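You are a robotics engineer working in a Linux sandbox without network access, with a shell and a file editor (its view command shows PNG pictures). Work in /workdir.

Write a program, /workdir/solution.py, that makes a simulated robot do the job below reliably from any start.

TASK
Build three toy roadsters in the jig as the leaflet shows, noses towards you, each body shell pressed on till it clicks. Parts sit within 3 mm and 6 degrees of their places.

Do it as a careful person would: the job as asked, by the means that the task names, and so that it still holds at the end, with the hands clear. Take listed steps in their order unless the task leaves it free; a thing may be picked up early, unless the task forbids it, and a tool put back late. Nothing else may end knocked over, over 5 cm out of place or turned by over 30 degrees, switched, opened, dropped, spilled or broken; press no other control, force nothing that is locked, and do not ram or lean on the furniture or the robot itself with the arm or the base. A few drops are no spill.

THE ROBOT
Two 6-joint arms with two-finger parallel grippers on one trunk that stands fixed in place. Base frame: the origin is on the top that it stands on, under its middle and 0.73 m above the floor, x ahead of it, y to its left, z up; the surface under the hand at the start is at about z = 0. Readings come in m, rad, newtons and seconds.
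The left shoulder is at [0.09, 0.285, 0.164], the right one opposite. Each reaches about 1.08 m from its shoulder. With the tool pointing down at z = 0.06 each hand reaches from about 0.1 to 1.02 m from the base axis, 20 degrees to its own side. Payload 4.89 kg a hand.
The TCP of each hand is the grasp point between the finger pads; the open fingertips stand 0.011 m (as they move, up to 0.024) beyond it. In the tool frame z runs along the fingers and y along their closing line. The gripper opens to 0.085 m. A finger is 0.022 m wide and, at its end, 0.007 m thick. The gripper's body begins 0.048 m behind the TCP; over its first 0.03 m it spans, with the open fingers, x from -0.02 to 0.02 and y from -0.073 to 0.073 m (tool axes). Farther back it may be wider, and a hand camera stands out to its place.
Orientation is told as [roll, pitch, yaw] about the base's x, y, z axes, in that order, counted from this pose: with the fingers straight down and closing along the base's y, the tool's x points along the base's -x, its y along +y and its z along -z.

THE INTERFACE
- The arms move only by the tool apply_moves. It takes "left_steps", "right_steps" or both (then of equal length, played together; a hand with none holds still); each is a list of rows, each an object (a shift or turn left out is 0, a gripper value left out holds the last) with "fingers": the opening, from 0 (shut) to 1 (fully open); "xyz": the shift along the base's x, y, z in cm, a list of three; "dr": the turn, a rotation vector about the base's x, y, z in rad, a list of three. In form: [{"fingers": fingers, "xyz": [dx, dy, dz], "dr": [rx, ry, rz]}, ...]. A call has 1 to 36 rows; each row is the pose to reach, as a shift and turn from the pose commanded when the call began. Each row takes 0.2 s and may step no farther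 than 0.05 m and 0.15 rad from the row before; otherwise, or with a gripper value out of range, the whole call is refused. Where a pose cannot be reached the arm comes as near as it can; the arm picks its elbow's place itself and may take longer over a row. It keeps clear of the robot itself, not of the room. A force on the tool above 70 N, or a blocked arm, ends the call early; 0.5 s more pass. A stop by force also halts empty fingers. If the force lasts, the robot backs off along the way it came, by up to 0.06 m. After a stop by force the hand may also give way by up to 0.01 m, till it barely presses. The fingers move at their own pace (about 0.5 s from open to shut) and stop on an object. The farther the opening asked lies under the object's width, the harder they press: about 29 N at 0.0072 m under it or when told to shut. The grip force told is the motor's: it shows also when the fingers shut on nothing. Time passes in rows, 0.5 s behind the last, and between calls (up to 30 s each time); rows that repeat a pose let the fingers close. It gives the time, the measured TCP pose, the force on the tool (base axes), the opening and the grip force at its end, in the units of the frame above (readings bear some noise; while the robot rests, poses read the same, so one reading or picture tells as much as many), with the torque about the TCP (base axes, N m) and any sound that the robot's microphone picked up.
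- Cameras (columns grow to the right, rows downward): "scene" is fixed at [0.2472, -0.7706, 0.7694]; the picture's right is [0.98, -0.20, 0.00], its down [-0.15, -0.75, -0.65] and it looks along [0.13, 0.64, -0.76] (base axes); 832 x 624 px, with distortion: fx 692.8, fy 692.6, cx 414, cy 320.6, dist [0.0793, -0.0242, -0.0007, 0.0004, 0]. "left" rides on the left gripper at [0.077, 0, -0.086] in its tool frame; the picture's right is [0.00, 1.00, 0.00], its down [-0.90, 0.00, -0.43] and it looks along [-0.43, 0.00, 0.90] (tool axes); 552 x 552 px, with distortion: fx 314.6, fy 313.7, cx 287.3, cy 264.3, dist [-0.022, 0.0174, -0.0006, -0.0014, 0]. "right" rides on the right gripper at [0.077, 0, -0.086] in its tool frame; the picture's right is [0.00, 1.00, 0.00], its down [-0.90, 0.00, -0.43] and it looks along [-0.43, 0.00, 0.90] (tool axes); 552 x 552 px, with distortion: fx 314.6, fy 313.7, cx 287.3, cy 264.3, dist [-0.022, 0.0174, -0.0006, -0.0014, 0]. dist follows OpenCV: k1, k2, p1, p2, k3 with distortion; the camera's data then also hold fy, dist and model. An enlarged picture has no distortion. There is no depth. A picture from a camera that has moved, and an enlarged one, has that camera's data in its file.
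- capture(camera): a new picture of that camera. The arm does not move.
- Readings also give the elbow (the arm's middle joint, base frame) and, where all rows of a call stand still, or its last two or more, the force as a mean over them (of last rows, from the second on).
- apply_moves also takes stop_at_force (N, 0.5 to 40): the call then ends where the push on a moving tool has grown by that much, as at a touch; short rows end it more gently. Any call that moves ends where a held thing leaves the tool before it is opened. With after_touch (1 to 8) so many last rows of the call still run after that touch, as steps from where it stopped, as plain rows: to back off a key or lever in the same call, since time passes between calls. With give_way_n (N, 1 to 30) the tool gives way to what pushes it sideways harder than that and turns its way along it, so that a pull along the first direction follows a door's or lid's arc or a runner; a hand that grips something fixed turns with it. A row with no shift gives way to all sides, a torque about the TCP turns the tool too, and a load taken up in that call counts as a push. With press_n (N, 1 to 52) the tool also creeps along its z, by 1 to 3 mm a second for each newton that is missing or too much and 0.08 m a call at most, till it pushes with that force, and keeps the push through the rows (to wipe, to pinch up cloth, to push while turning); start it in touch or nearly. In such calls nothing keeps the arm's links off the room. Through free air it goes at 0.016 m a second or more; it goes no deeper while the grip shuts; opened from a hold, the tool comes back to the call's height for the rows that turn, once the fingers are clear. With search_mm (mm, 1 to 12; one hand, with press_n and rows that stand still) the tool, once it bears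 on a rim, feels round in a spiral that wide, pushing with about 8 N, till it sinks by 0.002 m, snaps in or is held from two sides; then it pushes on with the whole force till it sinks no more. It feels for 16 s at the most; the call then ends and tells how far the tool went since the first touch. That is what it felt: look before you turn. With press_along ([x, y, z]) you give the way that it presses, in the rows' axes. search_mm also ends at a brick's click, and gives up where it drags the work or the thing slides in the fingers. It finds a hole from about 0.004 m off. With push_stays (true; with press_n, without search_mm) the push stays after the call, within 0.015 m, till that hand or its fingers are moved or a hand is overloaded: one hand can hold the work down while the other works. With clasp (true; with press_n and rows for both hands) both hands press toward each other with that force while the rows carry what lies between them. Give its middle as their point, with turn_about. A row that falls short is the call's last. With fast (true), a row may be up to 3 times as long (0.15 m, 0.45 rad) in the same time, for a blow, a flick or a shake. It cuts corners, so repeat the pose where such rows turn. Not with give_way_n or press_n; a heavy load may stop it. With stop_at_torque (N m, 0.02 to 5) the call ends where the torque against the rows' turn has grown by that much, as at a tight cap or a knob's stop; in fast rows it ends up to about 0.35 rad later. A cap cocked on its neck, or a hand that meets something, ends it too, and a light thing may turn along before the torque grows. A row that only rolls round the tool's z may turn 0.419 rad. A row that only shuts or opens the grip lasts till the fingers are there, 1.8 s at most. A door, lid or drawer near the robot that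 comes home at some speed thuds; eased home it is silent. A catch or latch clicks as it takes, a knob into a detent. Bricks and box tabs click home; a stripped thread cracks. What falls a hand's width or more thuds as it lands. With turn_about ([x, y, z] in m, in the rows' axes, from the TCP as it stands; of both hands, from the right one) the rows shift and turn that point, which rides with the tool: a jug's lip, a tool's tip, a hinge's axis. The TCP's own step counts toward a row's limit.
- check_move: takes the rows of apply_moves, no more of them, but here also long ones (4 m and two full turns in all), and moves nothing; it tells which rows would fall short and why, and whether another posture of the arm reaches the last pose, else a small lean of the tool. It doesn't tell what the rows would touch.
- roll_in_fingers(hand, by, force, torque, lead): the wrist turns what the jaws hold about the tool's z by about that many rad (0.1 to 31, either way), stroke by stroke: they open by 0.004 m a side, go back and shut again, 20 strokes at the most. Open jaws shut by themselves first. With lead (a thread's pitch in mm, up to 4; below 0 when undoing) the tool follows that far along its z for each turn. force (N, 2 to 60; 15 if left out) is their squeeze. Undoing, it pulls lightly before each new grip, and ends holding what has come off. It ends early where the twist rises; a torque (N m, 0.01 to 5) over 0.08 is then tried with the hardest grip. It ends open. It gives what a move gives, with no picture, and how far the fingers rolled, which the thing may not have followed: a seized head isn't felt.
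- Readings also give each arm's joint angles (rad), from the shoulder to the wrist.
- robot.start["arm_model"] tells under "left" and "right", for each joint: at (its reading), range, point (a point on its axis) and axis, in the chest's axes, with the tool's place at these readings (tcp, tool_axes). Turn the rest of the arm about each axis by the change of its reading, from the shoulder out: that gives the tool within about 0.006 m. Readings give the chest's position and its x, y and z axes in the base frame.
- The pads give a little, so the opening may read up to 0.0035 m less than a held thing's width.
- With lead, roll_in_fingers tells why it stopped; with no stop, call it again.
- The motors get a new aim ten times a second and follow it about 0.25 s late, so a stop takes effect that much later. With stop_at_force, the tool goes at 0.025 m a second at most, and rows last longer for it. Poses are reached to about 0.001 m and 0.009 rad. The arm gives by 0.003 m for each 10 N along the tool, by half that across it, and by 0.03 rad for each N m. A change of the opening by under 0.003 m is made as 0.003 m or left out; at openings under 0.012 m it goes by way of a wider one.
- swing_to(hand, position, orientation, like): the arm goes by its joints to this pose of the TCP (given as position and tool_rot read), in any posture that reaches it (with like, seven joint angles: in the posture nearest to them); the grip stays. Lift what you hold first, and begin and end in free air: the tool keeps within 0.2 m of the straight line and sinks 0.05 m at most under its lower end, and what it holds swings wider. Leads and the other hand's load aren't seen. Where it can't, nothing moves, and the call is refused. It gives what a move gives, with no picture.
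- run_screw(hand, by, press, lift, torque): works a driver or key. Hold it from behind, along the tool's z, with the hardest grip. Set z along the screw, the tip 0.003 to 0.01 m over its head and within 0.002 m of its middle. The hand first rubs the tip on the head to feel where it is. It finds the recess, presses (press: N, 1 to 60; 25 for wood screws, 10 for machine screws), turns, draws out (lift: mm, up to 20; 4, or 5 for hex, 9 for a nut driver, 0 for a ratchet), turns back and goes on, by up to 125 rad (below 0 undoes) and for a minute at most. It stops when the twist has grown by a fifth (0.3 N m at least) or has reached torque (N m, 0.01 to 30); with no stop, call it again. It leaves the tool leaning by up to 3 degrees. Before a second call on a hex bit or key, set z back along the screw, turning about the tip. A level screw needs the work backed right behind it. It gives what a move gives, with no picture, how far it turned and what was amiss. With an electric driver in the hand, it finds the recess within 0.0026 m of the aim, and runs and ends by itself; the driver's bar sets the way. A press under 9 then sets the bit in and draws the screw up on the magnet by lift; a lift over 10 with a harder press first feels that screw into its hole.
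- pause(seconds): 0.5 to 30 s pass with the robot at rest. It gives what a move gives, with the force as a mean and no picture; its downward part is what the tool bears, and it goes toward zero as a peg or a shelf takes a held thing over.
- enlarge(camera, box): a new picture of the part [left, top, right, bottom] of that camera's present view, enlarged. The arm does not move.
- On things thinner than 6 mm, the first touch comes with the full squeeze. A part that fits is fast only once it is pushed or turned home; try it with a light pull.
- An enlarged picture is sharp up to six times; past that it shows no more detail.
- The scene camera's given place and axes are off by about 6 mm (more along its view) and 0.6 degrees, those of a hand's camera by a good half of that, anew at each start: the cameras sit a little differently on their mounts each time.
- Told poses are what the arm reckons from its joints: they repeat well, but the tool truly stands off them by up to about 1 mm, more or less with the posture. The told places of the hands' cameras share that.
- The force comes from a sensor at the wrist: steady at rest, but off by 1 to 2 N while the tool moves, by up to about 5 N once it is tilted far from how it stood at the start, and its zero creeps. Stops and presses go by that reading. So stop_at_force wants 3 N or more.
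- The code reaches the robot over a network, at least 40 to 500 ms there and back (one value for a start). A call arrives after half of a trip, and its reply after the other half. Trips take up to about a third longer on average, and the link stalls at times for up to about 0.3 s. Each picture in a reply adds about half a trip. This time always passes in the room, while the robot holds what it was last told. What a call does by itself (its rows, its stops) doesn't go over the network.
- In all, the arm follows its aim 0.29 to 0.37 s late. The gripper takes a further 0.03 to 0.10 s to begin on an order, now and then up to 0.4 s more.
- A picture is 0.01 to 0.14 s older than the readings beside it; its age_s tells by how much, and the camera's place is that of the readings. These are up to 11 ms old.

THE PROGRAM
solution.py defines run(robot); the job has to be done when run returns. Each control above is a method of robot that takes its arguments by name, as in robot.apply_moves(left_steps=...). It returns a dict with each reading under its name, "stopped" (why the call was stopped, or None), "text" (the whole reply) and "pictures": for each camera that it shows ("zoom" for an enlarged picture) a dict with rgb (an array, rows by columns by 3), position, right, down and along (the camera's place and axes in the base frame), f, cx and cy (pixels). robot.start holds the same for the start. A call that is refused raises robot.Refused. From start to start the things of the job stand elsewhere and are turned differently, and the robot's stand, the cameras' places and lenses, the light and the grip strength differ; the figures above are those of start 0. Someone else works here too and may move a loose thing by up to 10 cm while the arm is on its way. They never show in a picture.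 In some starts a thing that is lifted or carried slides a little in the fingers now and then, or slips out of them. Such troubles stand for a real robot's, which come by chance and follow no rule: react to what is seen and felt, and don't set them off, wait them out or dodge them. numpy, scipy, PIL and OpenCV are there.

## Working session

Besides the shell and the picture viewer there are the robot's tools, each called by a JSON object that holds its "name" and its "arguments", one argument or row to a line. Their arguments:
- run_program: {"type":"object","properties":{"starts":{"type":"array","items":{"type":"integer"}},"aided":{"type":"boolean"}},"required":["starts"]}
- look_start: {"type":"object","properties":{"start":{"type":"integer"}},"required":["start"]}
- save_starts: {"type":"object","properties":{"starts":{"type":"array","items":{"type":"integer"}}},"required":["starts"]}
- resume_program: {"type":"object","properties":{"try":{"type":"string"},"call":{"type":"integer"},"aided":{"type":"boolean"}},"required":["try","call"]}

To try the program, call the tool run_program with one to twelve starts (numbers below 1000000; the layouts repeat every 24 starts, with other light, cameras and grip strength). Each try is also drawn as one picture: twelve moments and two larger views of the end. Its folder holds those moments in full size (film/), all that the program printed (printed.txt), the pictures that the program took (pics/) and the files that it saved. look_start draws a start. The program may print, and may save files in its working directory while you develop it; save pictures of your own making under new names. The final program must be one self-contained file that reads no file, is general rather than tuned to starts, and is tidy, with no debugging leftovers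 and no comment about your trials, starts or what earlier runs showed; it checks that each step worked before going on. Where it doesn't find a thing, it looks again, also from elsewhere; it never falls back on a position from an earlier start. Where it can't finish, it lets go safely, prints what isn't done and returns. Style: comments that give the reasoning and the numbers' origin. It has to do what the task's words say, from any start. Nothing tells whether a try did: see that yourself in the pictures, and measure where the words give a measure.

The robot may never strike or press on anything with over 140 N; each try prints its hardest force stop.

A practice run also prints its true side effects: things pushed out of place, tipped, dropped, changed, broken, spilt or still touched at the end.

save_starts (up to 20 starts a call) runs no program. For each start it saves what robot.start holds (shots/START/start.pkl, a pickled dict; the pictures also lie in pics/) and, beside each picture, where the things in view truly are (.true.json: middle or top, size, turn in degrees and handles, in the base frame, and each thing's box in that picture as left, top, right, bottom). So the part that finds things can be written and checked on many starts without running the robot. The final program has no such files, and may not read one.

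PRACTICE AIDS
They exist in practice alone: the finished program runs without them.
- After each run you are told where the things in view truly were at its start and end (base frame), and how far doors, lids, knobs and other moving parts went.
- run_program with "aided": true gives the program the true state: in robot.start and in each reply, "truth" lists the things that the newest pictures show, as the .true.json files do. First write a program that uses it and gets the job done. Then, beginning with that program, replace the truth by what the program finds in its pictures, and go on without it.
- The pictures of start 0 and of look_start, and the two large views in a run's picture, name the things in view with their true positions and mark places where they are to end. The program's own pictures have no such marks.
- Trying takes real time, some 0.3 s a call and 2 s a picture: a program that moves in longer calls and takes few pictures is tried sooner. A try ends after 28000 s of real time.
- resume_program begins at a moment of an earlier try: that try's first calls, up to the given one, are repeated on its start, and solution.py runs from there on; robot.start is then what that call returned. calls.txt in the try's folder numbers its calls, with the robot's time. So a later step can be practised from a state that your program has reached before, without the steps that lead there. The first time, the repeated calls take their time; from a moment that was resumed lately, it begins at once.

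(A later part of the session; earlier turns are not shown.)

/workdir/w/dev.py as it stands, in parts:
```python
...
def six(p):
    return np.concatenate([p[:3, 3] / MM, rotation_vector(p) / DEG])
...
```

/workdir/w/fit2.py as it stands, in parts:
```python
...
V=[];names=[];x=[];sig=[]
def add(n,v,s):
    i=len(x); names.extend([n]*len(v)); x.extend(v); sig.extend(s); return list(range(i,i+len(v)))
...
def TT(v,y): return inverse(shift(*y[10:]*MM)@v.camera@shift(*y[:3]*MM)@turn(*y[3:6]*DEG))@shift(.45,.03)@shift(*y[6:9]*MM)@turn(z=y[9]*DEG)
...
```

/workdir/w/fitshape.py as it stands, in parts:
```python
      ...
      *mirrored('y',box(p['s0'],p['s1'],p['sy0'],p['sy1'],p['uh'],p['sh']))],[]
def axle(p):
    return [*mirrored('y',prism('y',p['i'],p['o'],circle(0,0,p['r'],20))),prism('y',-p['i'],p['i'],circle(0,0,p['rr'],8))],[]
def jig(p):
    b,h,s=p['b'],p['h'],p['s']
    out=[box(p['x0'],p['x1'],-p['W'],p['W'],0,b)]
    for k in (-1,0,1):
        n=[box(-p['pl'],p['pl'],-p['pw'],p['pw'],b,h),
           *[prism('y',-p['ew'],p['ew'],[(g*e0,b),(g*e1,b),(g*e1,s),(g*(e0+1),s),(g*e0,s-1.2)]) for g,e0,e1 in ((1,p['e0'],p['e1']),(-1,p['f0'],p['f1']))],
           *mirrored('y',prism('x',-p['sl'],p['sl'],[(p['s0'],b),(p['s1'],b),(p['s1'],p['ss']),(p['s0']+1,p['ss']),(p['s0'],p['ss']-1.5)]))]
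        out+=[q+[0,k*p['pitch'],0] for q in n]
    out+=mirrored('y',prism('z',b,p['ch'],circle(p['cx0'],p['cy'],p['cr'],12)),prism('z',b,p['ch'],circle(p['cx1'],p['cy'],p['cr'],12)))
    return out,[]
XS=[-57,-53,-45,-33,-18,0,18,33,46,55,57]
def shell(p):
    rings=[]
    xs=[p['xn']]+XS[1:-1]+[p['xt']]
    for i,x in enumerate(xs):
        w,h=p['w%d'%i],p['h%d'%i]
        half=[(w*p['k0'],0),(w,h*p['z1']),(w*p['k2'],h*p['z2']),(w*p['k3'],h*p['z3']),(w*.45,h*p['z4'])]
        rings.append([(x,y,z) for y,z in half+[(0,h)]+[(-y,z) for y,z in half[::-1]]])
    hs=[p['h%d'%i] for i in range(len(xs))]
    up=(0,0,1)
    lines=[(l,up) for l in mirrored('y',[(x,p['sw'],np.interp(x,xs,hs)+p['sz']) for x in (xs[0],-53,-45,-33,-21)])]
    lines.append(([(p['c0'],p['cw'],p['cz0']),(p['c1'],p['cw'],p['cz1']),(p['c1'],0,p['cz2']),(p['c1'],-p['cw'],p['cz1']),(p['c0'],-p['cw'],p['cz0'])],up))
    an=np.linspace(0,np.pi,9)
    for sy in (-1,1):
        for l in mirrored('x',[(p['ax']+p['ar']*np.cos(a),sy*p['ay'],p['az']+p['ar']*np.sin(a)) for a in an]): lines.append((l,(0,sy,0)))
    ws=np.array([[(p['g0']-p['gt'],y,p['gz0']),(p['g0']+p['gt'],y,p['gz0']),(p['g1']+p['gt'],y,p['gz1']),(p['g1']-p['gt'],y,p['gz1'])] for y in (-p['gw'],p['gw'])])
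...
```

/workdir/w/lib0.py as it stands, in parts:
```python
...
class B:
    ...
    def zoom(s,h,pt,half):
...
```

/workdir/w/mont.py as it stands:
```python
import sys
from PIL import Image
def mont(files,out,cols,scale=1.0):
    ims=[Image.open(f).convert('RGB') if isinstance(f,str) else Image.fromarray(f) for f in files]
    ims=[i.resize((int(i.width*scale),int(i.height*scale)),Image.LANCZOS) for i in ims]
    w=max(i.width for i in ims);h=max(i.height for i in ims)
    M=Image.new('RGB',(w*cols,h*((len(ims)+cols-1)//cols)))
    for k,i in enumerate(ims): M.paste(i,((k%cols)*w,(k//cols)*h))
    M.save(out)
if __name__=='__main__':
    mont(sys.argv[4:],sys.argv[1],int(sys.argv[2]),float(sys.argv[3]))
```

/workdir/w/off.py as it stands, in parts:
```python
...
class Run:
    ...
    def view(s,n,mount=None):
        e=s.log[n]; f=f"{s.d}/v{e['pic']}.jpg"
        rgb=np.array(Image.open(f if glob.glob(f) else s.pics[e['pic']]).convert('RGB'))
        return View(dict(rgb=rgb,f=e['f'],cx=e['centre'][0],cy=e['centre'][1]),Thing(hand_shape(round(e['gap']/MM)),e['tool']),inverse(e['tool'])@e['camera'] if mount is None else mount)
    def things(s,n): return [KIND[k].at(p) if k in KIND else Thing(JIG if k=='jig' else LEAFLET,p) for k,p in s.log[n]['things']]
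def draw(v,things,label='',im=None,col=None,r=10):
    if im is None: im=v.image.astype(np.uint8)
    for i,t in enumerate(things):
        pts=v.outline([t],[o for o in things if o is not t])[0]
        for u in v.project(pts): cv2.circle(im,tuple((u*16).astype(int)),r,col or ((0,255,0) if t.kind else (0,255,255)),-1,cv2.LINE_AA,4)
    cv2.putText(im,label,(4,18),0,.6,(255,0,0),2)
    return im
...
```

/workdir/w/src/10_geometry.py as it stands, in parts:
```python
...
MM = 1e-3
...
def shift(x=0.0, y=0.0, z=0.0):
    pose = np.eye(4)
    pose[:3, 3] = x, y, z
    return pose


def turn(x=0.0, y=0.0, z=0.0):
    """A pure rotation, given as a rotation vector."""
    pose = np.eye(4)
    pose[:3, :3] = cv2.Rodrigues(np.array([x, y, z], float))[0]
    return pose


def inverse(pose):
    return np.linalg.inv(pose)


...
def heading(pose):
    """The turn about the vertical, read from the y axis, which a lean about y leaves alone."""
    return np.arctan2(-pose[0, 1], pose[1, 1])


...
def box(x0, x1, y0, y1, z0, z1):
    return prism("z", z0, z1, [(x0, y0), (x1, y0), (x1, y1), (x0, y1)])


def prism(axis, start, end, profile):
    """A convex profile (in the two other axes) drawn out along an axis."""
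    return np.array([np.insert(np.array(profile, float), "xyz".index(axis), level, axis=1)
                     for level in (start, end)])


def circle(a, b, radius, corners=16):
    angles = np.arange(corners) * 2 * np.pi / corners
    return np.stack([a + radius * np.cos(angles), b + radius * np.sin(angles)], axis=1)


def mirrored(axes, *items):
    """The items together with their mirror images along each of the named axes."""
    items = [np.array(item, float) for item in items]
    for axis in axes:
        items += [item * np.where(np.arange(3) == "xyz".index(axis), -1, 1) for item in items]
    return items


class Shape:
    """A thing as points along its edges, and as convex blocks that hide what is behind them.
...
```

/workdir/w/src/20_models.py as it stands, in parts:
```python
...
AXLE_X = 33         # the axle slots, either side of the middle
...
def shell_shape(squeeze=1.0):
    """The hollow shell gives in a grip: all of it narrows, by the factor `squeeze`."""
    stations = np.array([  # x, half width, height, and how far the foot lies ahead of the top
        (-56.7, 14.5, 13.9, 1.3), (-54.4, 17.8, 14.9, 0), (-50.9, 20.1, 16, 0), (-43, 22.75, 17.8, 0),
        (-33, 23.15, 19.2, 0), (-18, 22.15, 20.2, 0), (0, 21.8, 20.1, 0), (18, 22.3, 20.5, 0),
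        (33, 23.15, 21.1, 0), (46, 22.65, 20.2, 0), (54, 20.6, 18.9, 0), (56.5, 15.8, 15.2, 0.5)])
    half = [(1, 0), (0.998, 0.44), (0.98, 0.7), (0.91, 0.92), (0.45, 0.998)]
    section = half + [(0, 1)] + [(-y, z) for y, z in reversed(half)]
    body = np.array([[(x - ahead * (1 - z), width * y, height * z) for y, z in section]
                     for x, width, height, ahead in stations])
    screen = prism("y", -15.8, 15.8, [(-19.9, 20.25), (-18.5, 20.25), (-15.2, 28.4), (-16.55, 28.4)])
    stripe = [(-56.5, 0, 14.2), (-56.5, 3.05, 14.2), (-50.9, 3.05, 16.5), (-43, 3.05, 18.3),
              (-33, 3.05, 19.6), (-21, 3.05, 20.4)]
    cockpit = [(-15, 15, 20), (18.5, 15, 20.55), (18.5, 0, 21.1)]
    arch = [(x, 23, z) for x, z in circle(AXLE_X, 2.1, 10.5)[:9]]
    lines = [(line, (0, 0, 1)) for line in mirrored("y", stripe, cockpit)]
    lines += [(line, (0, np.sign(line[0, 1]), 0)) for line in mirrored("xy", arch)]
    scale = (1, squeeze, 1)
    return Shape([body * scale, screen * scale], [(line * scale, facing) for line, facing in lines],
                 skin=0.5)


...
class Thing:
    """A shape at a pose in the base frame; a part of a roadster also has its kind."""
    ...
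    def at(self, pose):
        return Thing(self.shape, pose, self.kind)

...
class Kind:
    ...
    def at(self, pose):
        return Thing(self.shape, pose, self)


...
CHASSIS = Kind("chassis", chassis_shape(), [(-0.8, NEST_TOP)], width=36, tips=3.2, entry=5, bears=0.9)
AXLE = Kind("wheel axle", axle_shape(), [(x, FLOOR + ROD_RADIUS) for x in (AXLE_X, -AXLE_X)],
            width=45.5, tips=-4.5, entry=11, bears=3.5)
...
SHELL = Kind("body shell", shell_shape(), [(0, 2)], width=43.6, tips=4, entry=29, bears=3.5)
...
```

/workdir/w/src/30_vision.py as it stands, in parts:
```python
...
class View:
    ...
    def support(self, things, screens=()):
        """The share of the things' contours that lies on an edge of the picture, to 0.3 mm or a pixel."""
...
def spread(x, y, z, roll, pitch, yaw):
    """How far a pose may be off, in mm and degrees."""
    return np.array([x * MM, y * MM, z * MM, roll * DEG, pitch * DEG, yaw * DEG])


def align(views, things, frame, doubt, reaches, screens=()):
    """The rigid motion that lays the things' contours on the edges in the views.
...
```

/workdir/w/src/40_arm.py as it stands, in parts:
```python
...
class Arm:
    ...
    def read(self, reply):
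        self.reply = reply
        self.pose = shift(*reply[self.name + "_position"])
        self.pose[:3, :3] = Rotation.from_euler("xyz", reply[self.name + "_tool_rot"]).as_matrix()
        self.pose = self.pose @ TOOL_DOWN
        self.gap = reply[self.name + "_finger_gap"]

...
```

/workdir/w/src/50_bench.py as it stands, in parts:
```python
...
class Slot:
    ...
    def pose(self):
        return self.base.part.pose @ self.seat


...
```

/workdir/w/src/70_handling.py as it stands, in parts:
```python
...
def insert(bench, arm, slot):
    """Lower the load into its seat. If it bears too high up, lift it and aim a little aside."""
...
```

View /workdir/w/a.png

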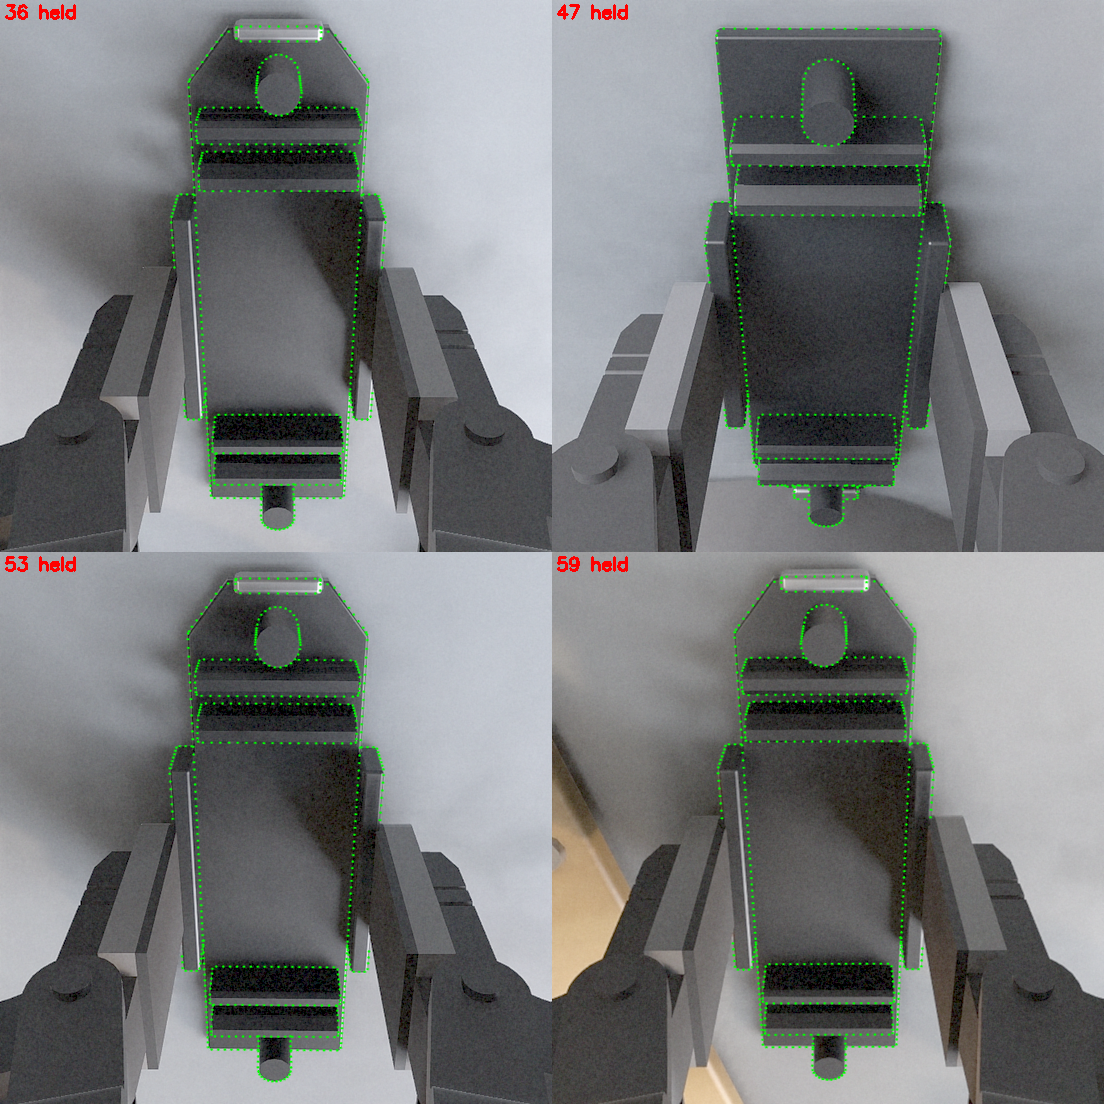

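```bash
cd /workdir; grep -E 'held' runs/009_start16/printed.txt | sed 's/  */ /g' | awk '$4<0.8' | cut -c1-150; sed -n '294,300p' runs/011_start16/calls.txt; python3 - <<'E'
import pickle,numpy as np
for s in (0,1,16,20):
    d=pickle.load(open(f'/workdir/shots/{s}/start.pkl','rb')); print(np.add(d['chest position'],d['arm_model']['left']['point'][0]),np.add(d['chest position'],d['arm_model']['right']['point'][0]))
E
cat > solution.py <<'E'
def run(robot):
    def show(tag,r):
        p=robot.enlarge(camera='left',box=[0,0,552,552])
        print(tag,r['left_position'],r['left_ft_force'],r['left_ft_torque'],[(t['centre'],t['tilt']) for t in p['truth'] if 'shell' in t['name'] and t['centre'][1]<-.2])
    for i in range(6):
        show('up',robot.apply_moves(left_steps=[{'xyz':[0,0,1.0]}]*2))
    for i in range(8):
        show('on',robot.apply_moves(left_steps=[{'xyz':[0.4,2,0]}]*2))
E
```

```text
[36 271s] held 0.65 [ 0.68 0.14 -0.06 -0.45 0.92 0.02] 0.91 [ 1.95 -0.12 -1.74 -0.34 -13.7 1.12]
[171 772s] held 0.77 [ 1.98 -0.05 -1.05 0.21 -0.88 -0.14] 0.86 [ 1.37 0.15 -4.55 0.2 3.71 0.08]
[197 884s] held 0.39 [ 0.01 0.32 0.01 -0.17 -0.51 0.17] 0.46 [ 4.04 -0.39 -6.84 0.11 -9.88 0.09]
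[199 890s] held 0.43 [ 0.39 -0.03 -0.61 -0.08 -0.16 0.24] 0.75 [ 4.61 0.34 -3.23 0.53 -13.4 0.3 ]
294 577.6 s apply_moves
295 580.2 s apply_moves
296 580.5 s enlarge
297 581.3 s check_move
298 587.5 s apply_moves
299 587.8 s enlarge
300 588.9 s check_move
[0.06   0.4199 0.1641] [ 0.06   -0.4201  0.1641]
[0.06   0.4199 0.1641] [ 0.06   -0.4201  0.1641]
[0.0601 0.4202 0.164 ] [ 0.0601 -0.4198  0.164 ]
[0.0599 0.42   0.1639] [ 0.0599 -0.42    0.1639]
```

{"name": "resume_program", "arguments": {
  "try": "011_start16",
  "call": 296,
  "aided": true
}}

```text
start 16: the program ran to its end; ended at 607 s after 28 calls; force stops 0; side effects: car shell2 is still touched; picture: runs/012_start16/film.png
truly, at the start (base frame, m): roadster chassis middle [0.209, 0.152, 0.007], turned -74.0 degrees; wheel axle middle [0.391, 0.333, 0.013], turned -10.0 degrees; wheel axle middle [0.386, 0.302, 0.013], turned -10.0 degrees; seat tub middle [0.37, -0.241, 0.013], turned -3.0 degrees; roadster chassis middle [0.239, 0.22, 0.007], turned -89.0 degrees; wheel axle middle [0.381, 0.27, 0.013], turned -10.0 degrees; wheel axle middle [0.375, 0.239, 0.013], turned -10.0 degrees; seat tub middle [0.359, -0.339, 0.013], turned -5.0 degrees; roadster chassis middle [0.152, 0.324, 0.007], turned -90.0 degrees; wheel axle middle [0.37, 0.207, 0.013], turned -10.0 degrees; wheel axle middle [0.365, 0.176, 0.013], turned -10.0 degrees; seat tub middle [0.332, -0.48, 0.013], turned -64.0 degrees; body shell middle [0.27, -0.212, 0.015], turned -87.0 degrees; body shell middle [0.247, -0.296, 0.015], turned -89.0 degrees; body shell middle [0.189, -0.39, 0.015], turned -92.0 degrees; roadster leaflet middle [0.547, -0.337, 0.133], turned -94.0 degrees
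truly, at the end (base frame, m): wheel axle middle [0.25, -0.03, 0.018], turned 90.0 degrees; wheel axle middle [0.314, 0.057, 0.018], turned 89.0 degrees; seat tub middle [0.281, 0.058, 0.03], turned -90.0 degrees; wheel axle middle [0.315, -0.119, 0.018], turned 90.0 degrees; wheel axle middle [0.249, -0.118, 0.018], turned 90.0 degrees; seat tub middle [0.282, -0.118, 0.03], turned -90.0 degrees; roadster chassis middle [0.281, 0.058, 0.021], turned -90.0 degrees; wheel axle middle [0.315, -0.031, 0.018], turned 90.0 degrees; wheel axle middle [0.248, 0.058, 0.018], turned 90.0 degrees; seat tub middle [0.282, -0.03, 0.03], turned -90.0 degrees; body shell middle [0.281, -0.118, 0.031], turned -90.0 degrees; body shell middle [0.281, -0.031, 0.031], turned -90.0 degrees; body shell middle [0.219, -0.23, 0.068], turned -91.0 degrees; roadster leaflet middle [0.547, -0.337, 0.133], turned -94.0 degrees
up [0.1932, -0.3904, 0.0376] [0.6, 0.5, -1.3] [-0.07, 0.14, -0.01] [([0.188, -0.39, 0.023], 0)]
up [0.1937, -0.3905, 0.0457] [1.5, -0.4, -7.6] [0.0, -0.1, 0.07] [([0.188, -0.39, 0.031], 1)]
up [0.1941, -0.3903, 0.0559] [2.6, 0.8, -7.4] [0.0, -0.22, 0.03] [([0.188, -0.39, 0.04], 15)]
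up [0.1939, -0.3902, 0.0666] [1.8, 1.9, -6.2] [-0.04, -0.13, -0.01] [([0.187, -0.39, 0.049], 29)]
up [0.1939, -0.3894, 0.0753] [1.4, 3.2, -7.6] [0.09, -0.23, -0.09] [([0.187, -0.389, 0.057], 37)]
up [0.1943, -0.3895, 0.0881] [3.1, 4.7, -4.4] [0.07, -0.1, -0.09] [([0.188, -0.389, 0.068], 43)]
on [0.1976, -0.3706, 0.0881] [0.1, 0.2, -0.5] [-0.02, 0.04, 0.01] [([0.191, -0.37, 0.068], 43)]
on [0.2017, -0.3504, 0.0876] [0.8, 0.5, -0.2] [-0.09, 0.14, 0.01] [([0.195, -0.35, 0.068], 43)]
on [0.2054, -0.3307, 0.0874] [1.0, 0.2, -0.5] [-0.03, 0.16, 0.0] [([0.199, -0.33, 0.068], 43)]
on [0.2095, -0.3105, 0.0883] [0.6, 0.5, -0.4] [-0.08, 0.11, 0.01] [([0.203, -0.31, 0.068], 43)]
on [0.2135, -0.2901, 0.0879] [0.6, 0.4, -0.1] [-0.06, 0.1, 0.02] [([0.207, -0.29, 0.068], 43)]
on [0.2179, -0.2701, 0.0879] [0.7, 0.2, -0.4] [-0.04, 0.12, 0.0] [([0.211, -0.27, 0.068], 43)]
on [0.2217, -0.2508, 0.0876] [0.6, 0.3, -0.2] [-0.05, 0.1, 0.01] [([0.215, -0.25, 0.068], 43)]
on [0.2254, -0.2299, 0.0877] [0.4, -0.3, -0.5] [0.04, 0.09, -0.02] [([0.219, -0.23, 0.068], 43)]
```

```bash
cd /workdir; python3 - <<'E'
import sys,glob; sys.path.insert(0,'w')
from mont import mont
from PIL import Image; import numpy as np
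p=sorted(glob.glob('runs/012_start16/pics/*zoom.png'))
f=sorted(glob.glob('runs/012_start16/film/*.png')); print(f)
ims=[np.array(Image.open(x).convert('RGB').resize((552,552))) for x in (p[0],p[3],p[5],p[11])]
mont(ims,'w/a.png',2,.8)
E
```

```text
['runs/012_start16/film/00_0s.png', 'runs/012_start16/film/01_25s.png', 'runs/012_start16/film/02_47s.png', 'runs/012_start16/film/03_91s.png', 'runs/012_start16/film/04_133s.png', 'runs/012_start16/film/05_169s.png', 'runs/012_start16/film/06_211s.png', 'runs/012_start16/film/07_268s.png', 'runs/012_start16/film/08_330s.png', 'runs/012_start16/film/09_414s.png', 'runs/012_start16/film/10_510s.png', 'runs/012_start16/film/11_607s.png']
```

View /workdir/w/a.png

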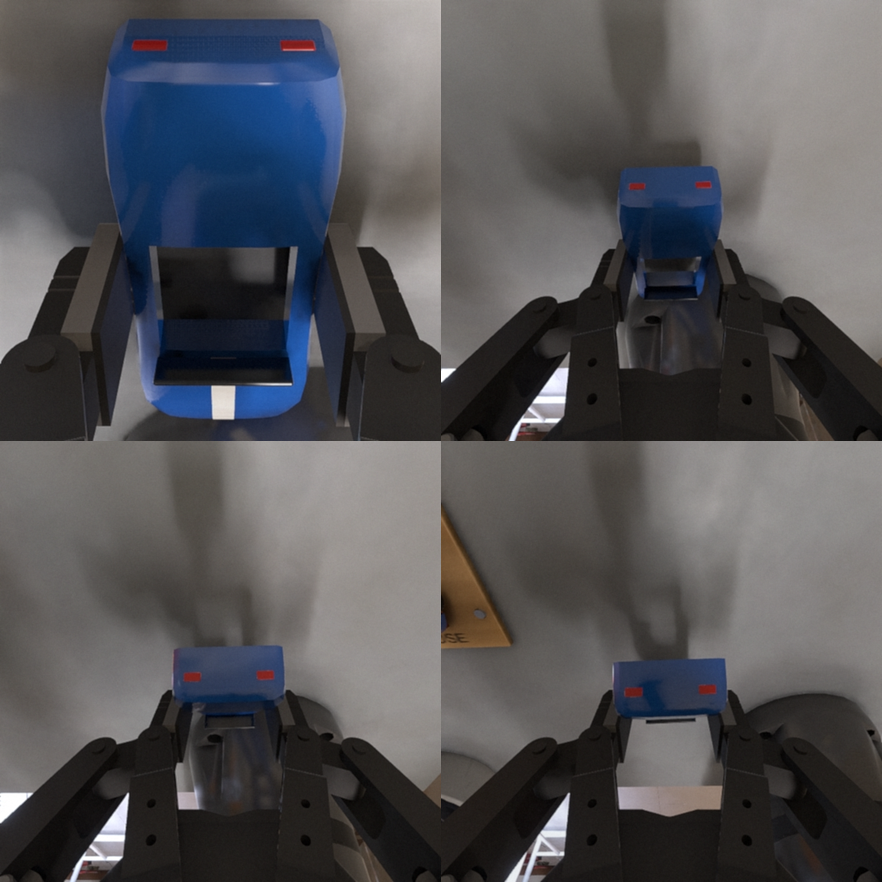

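```bash
cd /workdir; cat w/fit2.py | cut -c1-260; cat > w/t8.py <<'E'
exec(open('/workdir/w/off.py').read().split("if __name__")[0])
ims=[]
for r,n in (('011_start14',144),('011_start14',135),('011_start1',156),('011_start2',129)):
    R=Run(r); v=R.view(n); T=R.things(n); p=T[0]
    if R.log[n]['tag']=='seated':
        ch=min((t for t in T if t.kind is CHASSIS),key=lambda t:np.linalg.norm(t.middle-p.middle)); p.pose=ch.pose@SHELL.seats[0]
    else:
        ray=p.pose[:3,3]-v.eye; p.pose=shift(*(-ray*p.pose[2,3]/ray[2]))@p.pose
    ims.append(draw(v,[p],str(n),r=8))
mont(ims,'w/a.png',2,1.2)
E
python3 w/t8.py
```

```text
exec(open('/workdir/w/off.py').read().split("if __name__")[0])
XS=[-57,-54,-50,-43,-33,-18,0,18,33,46,54,57]
def shell(p):
    rings=[]
    xs=[p['x%d'%i] if 'x%d'%i in p else x for i,x in enumerate(XS)]
    for i,x in enumerate(xs):
        w,h=p['w%d'%i],p['h%d'%i]
        half=[(w*p['k0'],0),(w,h*p['z1']),(w*p['k2'],h*p['z2']),(w*p['k3'],h*p['z3']),(w*.45,h*p['z4'])]
        rings.append([(x-p.get('n%d'%i,0)*(1-z/h),y,z) for y,z in half+[(0,h)]+[(-y,z) for y,z in half[::-1]]])
    hs=[p['h%d'%i] for i in range(len(xs))]
    up=(0,0,1)
    lines=[(l,up) for l in mirrored('y',[(p['sx'],0,hs[1]+p['sz0']),(p['sx'],p['sw'],hs[1]+p['sz0'])]+[(x,p['sw'],np.interp(x,xs,hs)+p['sz']) for x in (xs[2],xs[3],-33,-21)])]
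    lines+=[(l,up) for l in mirrored('y',[(p['c0'],p['cw'],p['cz0']),(p['c1'],p['cw'],p['cz1']),(p['c1'],0,p['cz2'])])]
    an=np.linspace(0,np.pi,9)
    for sy in (-1,1):
        for l in mirrored('x',[(33+p['ar']*np.cos(a),sy*p['ay'],p['az']+p['ar']*np.sin(a)) for a in an]): lines.append((l,(0,sy,0)))
    ws=np.array([[(p['g0']-p['gt'],y,p['gz0']),(p['g0']+p['gt'],y,p['gz0']),(p['g1']+p['gt'],y,p['gz2']),(p['g1']-p['gt'],y,p['gz1'])] for y in (-p['gw'],p['gw'])])
    return [np.array(rings,float),ws],lines
def tub(p):
    r=1.0
    def rb(x0,x1,y0,y1,z0,z1,r): return prism('y',y0,y1,[(x0,z0),(x1,z0),(x1,z1-r),(x1-r,z1),(x0+r,z1),(x0,z1-r)])
    return [box(-p['L'],p['L'],-p['W'],p['W'],0,p['h']),*mirrored('x',box(p['t0'],p['t1'],-p['tw'],p['tw'],p['tz0'],p['tz1'])),
      box(p['u0'],p['u1'],-p['uw'],p['uw'],p['h'],p['uh']),box(p['d0'],p['d1'],-p['dw'],p['dw'],p['uh'],p['dh']),
      *mirrored('y',box(p['s0'],p['s1'],p['sy0'],p['sy1'],p['uh'],p['sh']))],[]
P=dict(shell=dict(x0=-56.6,n0=1.3,n1=1.,n11=0.,x1=-54.5,x2=-50,x10=54,x11=56.5,**{'w%d'%i:v for i,v in enumerate([14.5,18,20.5,22.3,22.7,21.8,21.4,21.9,22.6,22.4,20.5,17.4])},**{'h%d'%i:v for i,v in enumerate([13.5,15,16.8,18.2,19.6,20.5,20.5,20.9,21.5,20.6,18
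   k0=1.0,z1=.44,k2=.97,z2=.73,k3=.9,z3=.92,z4=.99,sx=-56.5,sz0=-.6,sw=3.05,sz=0.1,c0=-15,c1=18.6,cw=15,cz0=20,cz1=20.5,cz2=21,ar=10.5,ay=22.7,az=2,g0=-19.2,g1=-15.9,gz0=20.1,gz1=28.5,gz2=28,gt=.7,gw=15.8),
 tub=dict(L=26.5,W=14,h=7.9,t0=24.6,t1=38.6,tw=7,tz0=8,tz1=9.6,u0=-14,u1=16.5,uw=13.5,uh=17.6,d0=-13.5,d1=-9.8,dw=12.8,dh=19.8,s0=12.4,s1=16.3,sy0=1.4,sy1=12.1,sh=25.5))
name=sys.argv[1]; F=dict(shell=shell,tub=tub)[name]; P=P[name]; base=18 if name=='shell' else 48
V=[];names=[];x=[];sig=[]
def add(n,v,s):
    i=len(x); names.extend([n]*len(v)); x.extend(v); sig.extend(s); return list(range(i,i+len(v)))
pc=add('p',list(P.values()),[.03 if name=='shell' and a[0] in 'kz' else 1 for a in P])
for r in ('010_start16','010_start40'):
    R=Run(r); cam=add('cam',[0]*6,[.4,.4,.5,.1,.1,.1]); ob=add('ob',[0]*4,[1,1,.3,.5])
    for n in [base]+list(range(base+2,base+14)):
        V.append((R.view(n),cam+ob+add('v',[0]*3,[.25]*3)))
x=np.array(x,float);x0=x.copy();sig=np.array(sig)
def TT(v,y): return inverse(shift(*y[10:]*MM)@v.camera@shift(*y[:3]*MM)@turn(*y[3:6]*DEG))@shift(.45,.03)@shift(*y[6:9]*MM)@turn(z=y[9]*DEG)
def edges(p):
    lo,li=F(p); return np.concatenate([Shape._edges_of(r) for r in lo]+[[(a,b,f,(0,0,0)) for a,b in zip(c,c[1:])] for c,f in li])
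for it,reach in enumerate([2,2,1.5,1,1.5,1.5,1,1,1,1,.7,.7,.7,.6,.6,.5,.5]):
    s=sig.copy()
    if it<3: s[pc]=1e-4
    H=np.diag(1/s**2); g=(x-x0)/s**2; p=dict(zip(P,x[pc])); S=Shape(*F(p),spacing=1.,skin=.5 if name=='shell' else .15); dP={}; rr=[]
    for a in p:
        e=edges({**p,a:p[a]+1e-3}); dP[a]=(e[S.edge_of,0]+S.share*(e[S.edge_of,1]-e[S.edge_of,0]))*MM
    for v,cols in V:
        y=x[cols]; T=TT(v,y); W=v.camera@T; idx=S.outline(inverse(T)[:3,3]); idx=idx[v.shows(apply(W,S.points[idx]))]
        pts=apply(W,S.points[idx]); nn,off,st=v.nearest_edges(pts,S.tangents[idx]@W[:3,:3].T,reach*MM); tg=v.project(pts)+off[:,None]*nn; sc=1/v.scale(pts.mean(0))/MM
        res=lambda T,q:((v.pixels(apply(T,q[idx]))-tg)*nn).sum(1)*sc
        r=res(T,S.points); J=[(res(TT(v,y+1e-3*e),S.points)-r)/1e-3 for e in np.eye(13)]+[(res(T,dP[a])-r)/1e-3 for a in p]
        J=np.array(J).T; w=np.minimum(1,st/5)*S.weights[idx]/(1+(r/(reach*.25))**2)/(.5*max(1,reach))**2; c=cols+pc
        H[np.ix_(c,c)]+=J.T@(J*w[:,None]); g[c]+=J.T@(w*r); rr+=list(abs(r[st>0]))
    x-=np.linalg.solve(H,g)
print(np.median(rr),' '.join('%s=%.2f'%kv for kv in zip(P,x[pc])))
print(x[V[0][1][:10]],x[V[-1][1][:10]],np.array([x[c[10:]] for v,c in V]).std(0))
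mont([draw(v,[Thing(S,v.camera@TT(v,x[c]))],col=(0,255,0),r=7) for v,c in [V[i] for i in (0,1,2,4,7,9,10,11,12)]],'w/a.png',3)

for r in ('010_start16','010_start40'):
  R=Run(r)
  for n in (10,12,18,31,33):
    v=R.view(n); base=R.things(n)[0].pose; base=shift(*base[:2,3])@turn(z=heading(base)); y=np.array([0,0,0,0,0,-4.*(n in (12,33)),0,0]); y0=y.copy(); sg=np.array([2,1,.4,1,3,3,3,3])
    def pts(y):
        q=S.points*(1+y[4:7]/100); q[:,1]*=1+y[7]/100*(S.points[:,0]/.057)**2
        return apply(base@shift(*y[:3]*MM)@turn(z=y[3]*DEG),q)
    for reach in (2,2,1.5,1,1,.7,.5,.5):
        idx=S.outline(apply(inverse(base),v.eye)); idx=idx[v.shows(pts(y)[idx])]; q=pts(y)[idx]
        nn,off,st=v.nearest_edges(q,S.tangents[idx]@base[:3,:3].T,reach*MM); sc=1/v.scale(q.mean(0))/MM
        J=np.array([((v.project(pts(y+1e-2*e)[idx])-v.project(q))*nn).sum(1)*sc/1e-2 for e in np.eye(8)]).T; rs=-off*sc
        w=np.minimum(1,st/5)/(1+(rs/(reach*.25))**2)/(.5*max(1,reach))**2
        y-=np.linalg.solve(J.T@(J*w[:,None])+np.diag(sg**-2.),J.T@(w*rs)+(y-y0)/sg**2)
    print(r,n,R.log[n]['gap'],y,np.median(abs(rs[st>0])).round(3))
```

View /workdir/w/a.png

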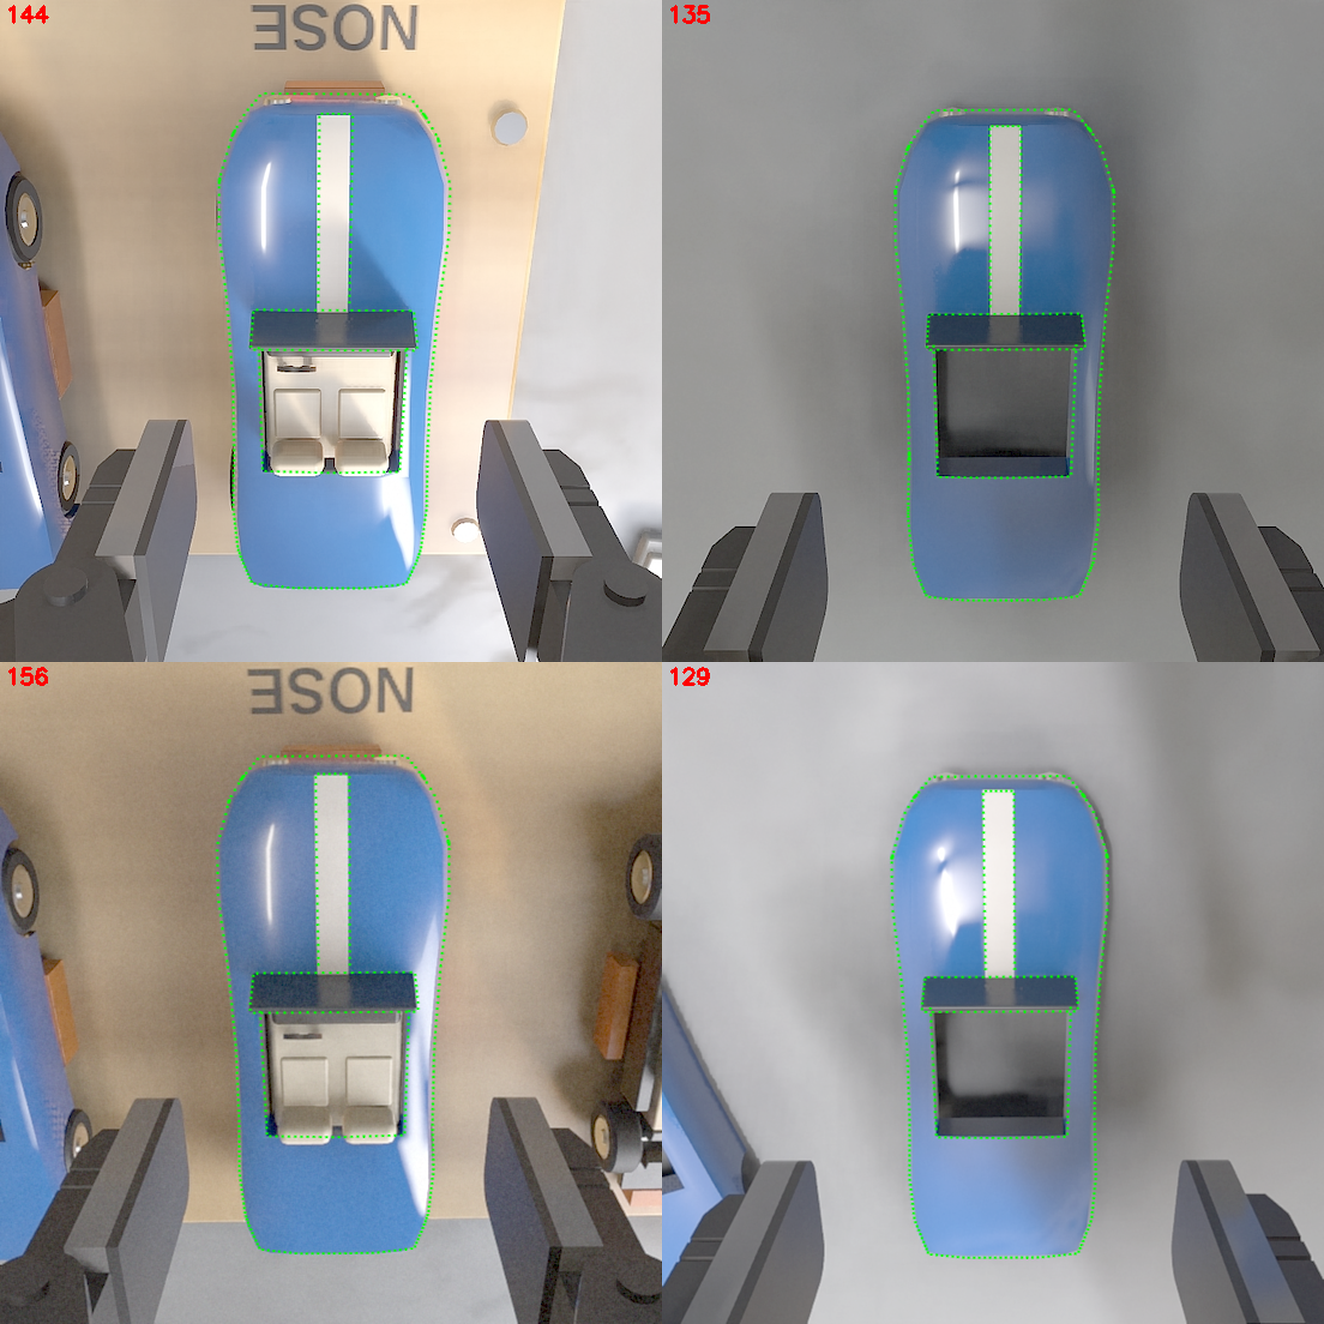

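```bash
cd /workdir; python3 - <<'E'
s=open('w/fit2.py').read()
s=s[:s.index("mont([draw")]
s=s.replace("V.append((R.view(n),cam","v=R.view(n); v.base=shift(.45,.03); V.append((v,cam")
s=s.replace("x=np.array(x,float);x0","""for r in ('011_start1','011_start2','011_start3','011_start14','011_start16'):
    R=Run(r)
    for n,e in enumerate(R.log):
        if e['tag'] in('locate','seated') and e['things'][0][0]=='body shell':
            v=R.view(n); T=R.things(n); p=T[0]
            if v.support([p])<.5: continue
            if e['tag']=='seated': v.base=min((t for t in T if t.kind is CHASSIS),key=lambda t:np.linalg.norm(t.middle-p.middle)).pose@SHELL.seats[0]
            else:
                ray=p.pose[:3,3]-v.eye; v.base=shift(*(p.pose[:3,3]-ray*p.pose[2,3]/ray[2]))@turn(z=heading(p.pose))
            v.tag=e['tag']; del v.image
            V.append((v,add('cam',[0]*6,[.01]*6)+add('ob',[0]*4,[1,1,.15 if e['tag']=='locate' else .5,.5])+add('v',[0]*3,[.01]*3)))
x=np.array(x,float);x0""")
s=s.replace("@shift(.45,.03)@shift(*y[6:9]","@v.base@shift(*y[6:9]")
s=s.replace("half=[(w*p['k0'],0),","half=[(w*p['k0'],p.get('b%d'%i,0)),").replace("n0=1.3,","n0=1.0,b0=1.,b1=1.,b2=.5,b11=1.,b10=.5,")
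s=s.replace("y=x[cols]; T=TT(v,y);","y=x[cols]; T=TT(v,y); boost=1;")
s+="""
for t in ('locate','seated'): a=np.array([x[c[6:10]] for v,c in V if getattr(v,'tag','')==t]); print(t,a.mean(0),a.std(0))
pickle.dump(dict(zip(P,x[pc])),open('w/shellp.pkl','wb'))
out=[]
for v,c in V[26:]:
    b=v.camera@TT(v,x[c]); row=[]
    for sh in (SHELL.shape,Shape(*F(dict(zip(P,x[pc]))),skin=.5)):
        t=Thing(sh,b); m=align([v],[t],b,spread(3,3,3,2,2,3),(1.5,1.2,1,.8,.7,.6,.6,.6))@b; row+=[six(inverse(b)@m)[2],v.support([t.at(m)])]
    out.append(row)
print(np.mean(out,0),np.std(out,0))
"""
open('w/fit3.py','w').write(s)
E
time python3 w/fit3.py shell
```

```text
0.061373810126361596 x0=-56.59 n0=0.46 b0=1.69 b1=-0.56 b2=-0.29 b11=-0.15 b10=0.25 n1=-0.81 n11=0.60 x1=-54.86 x2=-50.50 x10=54.11 x11=56.61 w0=14.80 w1=17.02 w2=19.34 w3=21.93 w4=22.26 w5=21.35 w6=20.96 w7=21.46 w8=22.27 w9=21.89 w10=20.01 w11=15.52 h0=13.91 h1=14.41 h2=16.54 h3=18.11 h4=19.50 h5=20.49 h6=20.39 h7=20.81 h8=21.52 h9=20.39 h10=18.86 h11=14.82 k0=1.02 z1=0.44 k2=0.97 z2=0.84 k3=0.94 z3=0.92 z4=1.00 sx=-56.50 sz0=-0.21 sw=3.07 sz=0.30 c0=-15.00 c1=18.46 cw=14.91 cz0=20.16 cz1=20.67 cz2=21.05 ar=10.53 ay=22.45 az=2.14 g0=-19.10 g1=-15.90 gz0=20.26 gz1=28.21 gz2=28.49 gt=0.73 gw=15.79
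[-0.11 -0.62  0.06 -0.19 -0.04  0.16 -1.01  0.34 -0.14  0.21] [ 0.   -0.    0.    0.    0.    0.    1.25  0.06  0.34  0.01] [0.07 0.09 0.07]
locate [-0.18 -0.24  0.01 -0.19] [0.21 0.1  0.05 0.09]
seated [ 0.4   0.02 -0.29  0.09] [0.63 0.29 0.3  0.27]
[-0.91  0.73  0.04  0.81] [0.73 0.04 0.22 0.03]
real	0m9.:00s
user	0m16.479s
sys	0m0.396s
```

```bash
cd /workdir; sed -i 's/n0=1.0,b0=1.,b1=1.,b2=.5,b11=1.,b10=.5,n1=1.,n11=0.,//' w/fit3.py; python3 w/fit3.py shell
```

```text
0.06115447861766364 x0=-56.65 x1=-53.84 x2=-50.36 x10=54.15 x11=56.03 w0=15.25 w1=17.47 w2=19.40 w3=21.93 w4=22.26 w5=21.35 w6=20.96 w7=21.46 w8=22.27 w9=21.89 w10=19.98 w11=15.89 h0=13.79 h1=14.96 h2=16.57 h3=18.10 h4=19.48 h5=20.47 h6=20.37 h7=20.80 h8=21.50 h9=20.37 h10=18.84 h11=16.08 k0=1.02 z1=0.44 k2=0.97 z2=0.85 k3=0.94 z3=0.92 z4=1.00 sx=-56.49 sz0=-0.71 sw=3.07 sz=0.34 c0=-15.00 c1=18.45 cw=14.91 cz0=20.19 cz1=20.70 cz2=21.08 ar=10.53 ay=22.45 az=2.16 g0=-19.10 g1=-15.91 gz0=20.32 gz1=28.20 gz2=28.52 gt=0.74 gw=15.79
[-0.1  -0.59  0.05 -0.18 -0.05  0.16 -1.    0.33 -0.16  0.2 ] [ 0.   -0.    0.   -0.    0.    0.    1.29  0.05  0.26  0.01] [0.07 0.08 0.07]
locate [-0.2  -0.24  0.02 -0.19] [0.23 0.1  0.05 0.09]
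seated [ 0.39  0.01 -0.31  0.09] [0.64 0.29 0.28 0.27]
[-0.89  0.73  0.05  0.81] [0.71 0.04 0.19 0.03]
```

```bash
cd /workdir; python3 - <<'E'
p='/workdir/w/src/20_models.py'; s=open(p).read()
a=s.index("    stations = np.array(["); b=s.index("    lines = [(line, (0, 0, 1))")
s=s[:a]+'''    stations = [  # x, half width, height
        (-56.65, 15.25, 13.8), (-53.85, 17.45, 14.95), (-50.35, 19.4, 16.55), (-43, 21.95, 18.1),
        (-33, 22.25, 19.5), (-18, 21.35, 20.45), (0, 20.95, 20.4), (18, 21.45, 20.8), (33, 22.25, 21.5),
        (46, 21.9, 20.35), (54.15, 20, 18.85), (56.05, 15.9, 16.1)]
    half = [(1.02, 0), (1, 0.44), (0.97, 0.85), (0.94, 0.92), (0.45, 0.998)]
    section = half + [(0, 1)] + [(-y, z) for y, z in reversed(half)]
    body = np.array([[(x, width * y, height * z) for y, z in section] for x, width, height in stations])
    screen = prism("y", -15.8, 15.8, [(-19.85, 20.3), (-18.35, 20.3), (-15.15, 28.5), (-16.65, 28.2)])
    stripe = [(-56.5, 0, 14.25), (-56.5, 3.05, 14.25), (-50.35, 3.05, 16.9), (-43, 3.05, 18.45),
              (-33, 3.05, 19.8), (-21, 3.05, 20.6)]
    cockpit = [(-15, 14.9, 20.2), (18.45, 14.9, 20.7), (18.45, 0, 21.1)]
    arch = [(x, 22.45, z) for x, z in circle(AXLE_X, 2.15, 10.5)[:9]]
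'''+s[b:]
open(p,'w').write(s)
E
cat > w/t8.py <<'E'
exec(open('/workdir/w/off.py').read().split("if __name")[0])
for W in (43.6,43.2,42.8):
  out=[]
  for r in ('011_start1','011_start2','011_start3','011_start14','011_start16'):
    R=Run(r)
    for n,e in enumerate(R.log):
        if e['tag']=='held' and R.log[n-1]['tag']=='closed' and e['things'][0][0]=='body shell':
            v=R.view(n); p=R.things(n)[0]; p.shape=shell_shape(round(e['gap']/MM/W,3))
            m=align([v],[p],p.pose,spread(3,3,3,2,2,3),(1.5,1.2,1,.8,.7,.6,.6,.6))@p.pose; out.append([m[2,3]/MM,six(turn(z=-heading(m))@m)[4],v.support([p.at(m)])])
  print(W,np.mean(out,0),np.std(out,0))
for k in ('chassis','seat tub','wheel axle'):
  out=[]
  for r in ('011_start1','011_start2','011_start3'):
    R=Run(r)
    for n,e in enumerate(R.log):
        if e['tag']=='held' and R.log[n-1]['tag']=='closed' and e['things'][0][0]==k:
          row=[]
          for i in (n,n-2):
            v=R.view(i); p=R.things(i)[0]
            m=align([v],[p],p.pose,spread(3,3,3,2,.01 if 'axle' in k else 2,3),(1.5,1.2,1,.8,.7,.6,.6,.6))@p.pose; row+=[m[2,3]/MM,six(turn(z=-heading(m))@m)[4],v.support([p.at(m)])]
          out.append(row)
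  print(k,np.mean(out,0),np.std(out,0))
E
python3 w/t8.py
```

```text
43.6 [0.24 0.04 0.85] [0.45 0.17 0.03]
43.2 [-0.19 -0.02  0.83] [0.45 0.26 0.05]
42.8 [-0.57 -0.05  0.81] [0.52 0.4  0.05]
chassis [-0.23 -0.32  0.78 -0.11 -0.07  0.76] [0.25 0.23 0.04 0.32 0.28 0.04]
seat tub [ 0.04 -0.01  0.84 -0.14  0.06  0.81] [0.26 0.12 0.01 0.52 0.11 0.02]
wheel axle [11.89  0.02  0.82 13.06  0.01  0.8 ] [0.2  0.03 0.03 0.33 0.01 0.02]
```

```bash
cd /workdir; python3 - <<'E'
s=open('w/fit3.py').read()
a=s.index("name=sys.argv[1]"); b=s.index("x=np.array(x,float);x0")
s=s[:a]+'''
def axle(p):
    wheel=np.array([np.insert(circle(0,0,r,20),1,y,axis=1) for y,r in ((p['y0'],p['r0']),(p['y1'],p['r']),(p['y2'],p['r']),(p['y3'],p['r3']))])
    return [*mirrored("y", wheel), prism("y", -p['y0'], p['y0'], circle(0, 0, p['rod'], 8))],[]
def chassis(p):
    plate = [(p['L'], -p['W']), (p['L'], p['W']), (p['cx'], p['W']), (p['N'], p['cy']), (p['N'], -p['cy']), (p['cx'], -p['W'])]
    rib = [(p['r0'], p['F']), (p['r1'], p['F']), (p['r1'], p['rz1']), (p['r2'], p['rh']), (p['r3'], p['rh']), (p['r0'], p['rz0'])]
    ribs = [prism("y", -p['rw'], p['rw'], [(AXLE_X + side * x, z) for x, z in rib]) for side in (-1, 1)]
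    post = prism("z", p['F'], p['ph'], circle(p['px'], 0, p['pr'], 12))
    sill = box(-p['sl'], p['sl'], p['s0'], p['s1'], 0, p['sh'])
    bumper = box(p['b0'], p['b1'], -p['bw'], p['bw'], p['bz0'], p['bz1'])
    return [prism("z", 0, p['F'], plate), *mirrored("x", *ribs, post), *mirrored("y", sill),bumper],[]
name=sys.argv[1]; F=dict(axle=axle,chassis=chassis)[name]
P=dict(axle=dict(y0=16.1,y1=16.8,y2=22,y3=22.7,r0=8.4,r=8.9,r3=8.4,rod=1.2),chassis=dict(L=50.9,W=14.7,cx=-43.2,N=-50.9,cy=8.8,F=2.8,r0=1.8,r1=6,r2=5.2,r3=3.4,rz1=9.8,rh=10.8,rz0=8.8,rw=12.9,ph=13.6,px=44.5,pr=3.4,sl=21.9,s0=14.8,s1=18,sh=9.7,b0=-52.3,b1=-50.4,bw=6.6,bz0=2.8,bz1=4.8))[name]
V=[];names=[];x=[];sig=[]
def add(n,v,s):
    i=len(x); names.extend([n]*len(v)); x.extend(v); sig.extend(s); return list(range(i,i+len(v)))
pc=add('p',list(P.values()),[.5 for a in P])
for r in ('011_start1','011_start2','011_start3','011_start14','011_start16'):
    R=Run(r)
    for n,e in enumerate(R.log):
        if (e['tag']=='locate' or e['tag']=='held' and R.log[n-1]['tag']=='closed') and name in e['things'][0][0]:
            v=R.view(n); p=R.things(n)[0]
            ray=p.pose[:3,3]-v.eye; v.base=shift(*(p.pose[:3,3]-ray*(p.pose[2,3]-.013*(name=='axle'))/ray[2]))@turn(z=heading(p.pose))
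            v.tag=e['tag']; del v.image
            V.append((v,add('cam',[0]*6,[.01]*6)+add('ob',[0]*4,[1,1,.1,.5])+add('v',[0]*3,[.01]*3)))
'''+s[b:].replace("('locate','seated')","('locate','held')").replace("V[26:]","V").replace("SHELL.shape","(AXLE if name=='axle' else CHASSIS).shape")
open('w/fit4.py','w').write(s)
E
python3 w/fit4.py axle; python3 w/fit4.py chassis; grep -A1 'closed  4[56]' runs/011_start1/printed.txt | grep -o 'TRUE.*'
```

```text
0.037053566775249965 y0=15.90 y1=16.83 y2=22.02 y3=22.90 r0=8.18 r=9.09 r3=8.09 rod=0.58
[ 0.   -0.    0.    0.    0.    0.   -0.45 -0.02  0.01 -0.  ] [-0.    0.    0.   -0.   -0.   -0.   -0.27  0.09  0.   -0.41] [0. 0. 0.]
locate [-0.44 -0.01  0.    0.05] [0.06 0.03 0.01 0.11]
held [-0.24  0.02 -0.01  0.05] [0.09 0.04 0.   0.21]
[-0.4   0.81 -0.02  0.9 ] [0.59 0.03 0.19 0.03]
0.08851395029785235 L=50.59 W=14.67 cx=-43.06 N=-51.33 cy=8.33 F=3.09 r0=1.73 r1=6.01 r2=5.25 r3=3.32 rz1=10.10 rh=11.11 rz0=8.70 rw=12.86 ph=13.68 px=44.51 pr=3.33 sl=21.71 s0=14.87 s1=17.87 sh=9.95 b0=-52.06 b1=-50.26 bw=6.85 bz0=3.40 bz1=4.18
[-0.   -0.    0.    0.    0.    0.   -0.11  0.02  0.07  0.  ] [ 0.    0.   -0.   -0.   -0.   -0.    0.18 -0.   -0.07 -0.01] [0. 0. 0.]
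locate [-0.03  0.01  0.01 -0.01] [0.08 0.03 0.04 0.02]
held [-0.06  0.02 -0.02  0.01] [0.12 0.02 0.04 0.01]
[-0.16  0.77  0.11  0.78] [0.28 0.04 0.31 0.04]
TRUE [362, 219, 13] y93 t2
TRUE [355, 347, 13] y94 t3
TRUE [359, 250, 13] y94 t3
TRUE [358, 283, 13] y94 t1
TRUE [364, 187, 13] y94 t3
TRUE [356, 315, 13] y94 t1
```

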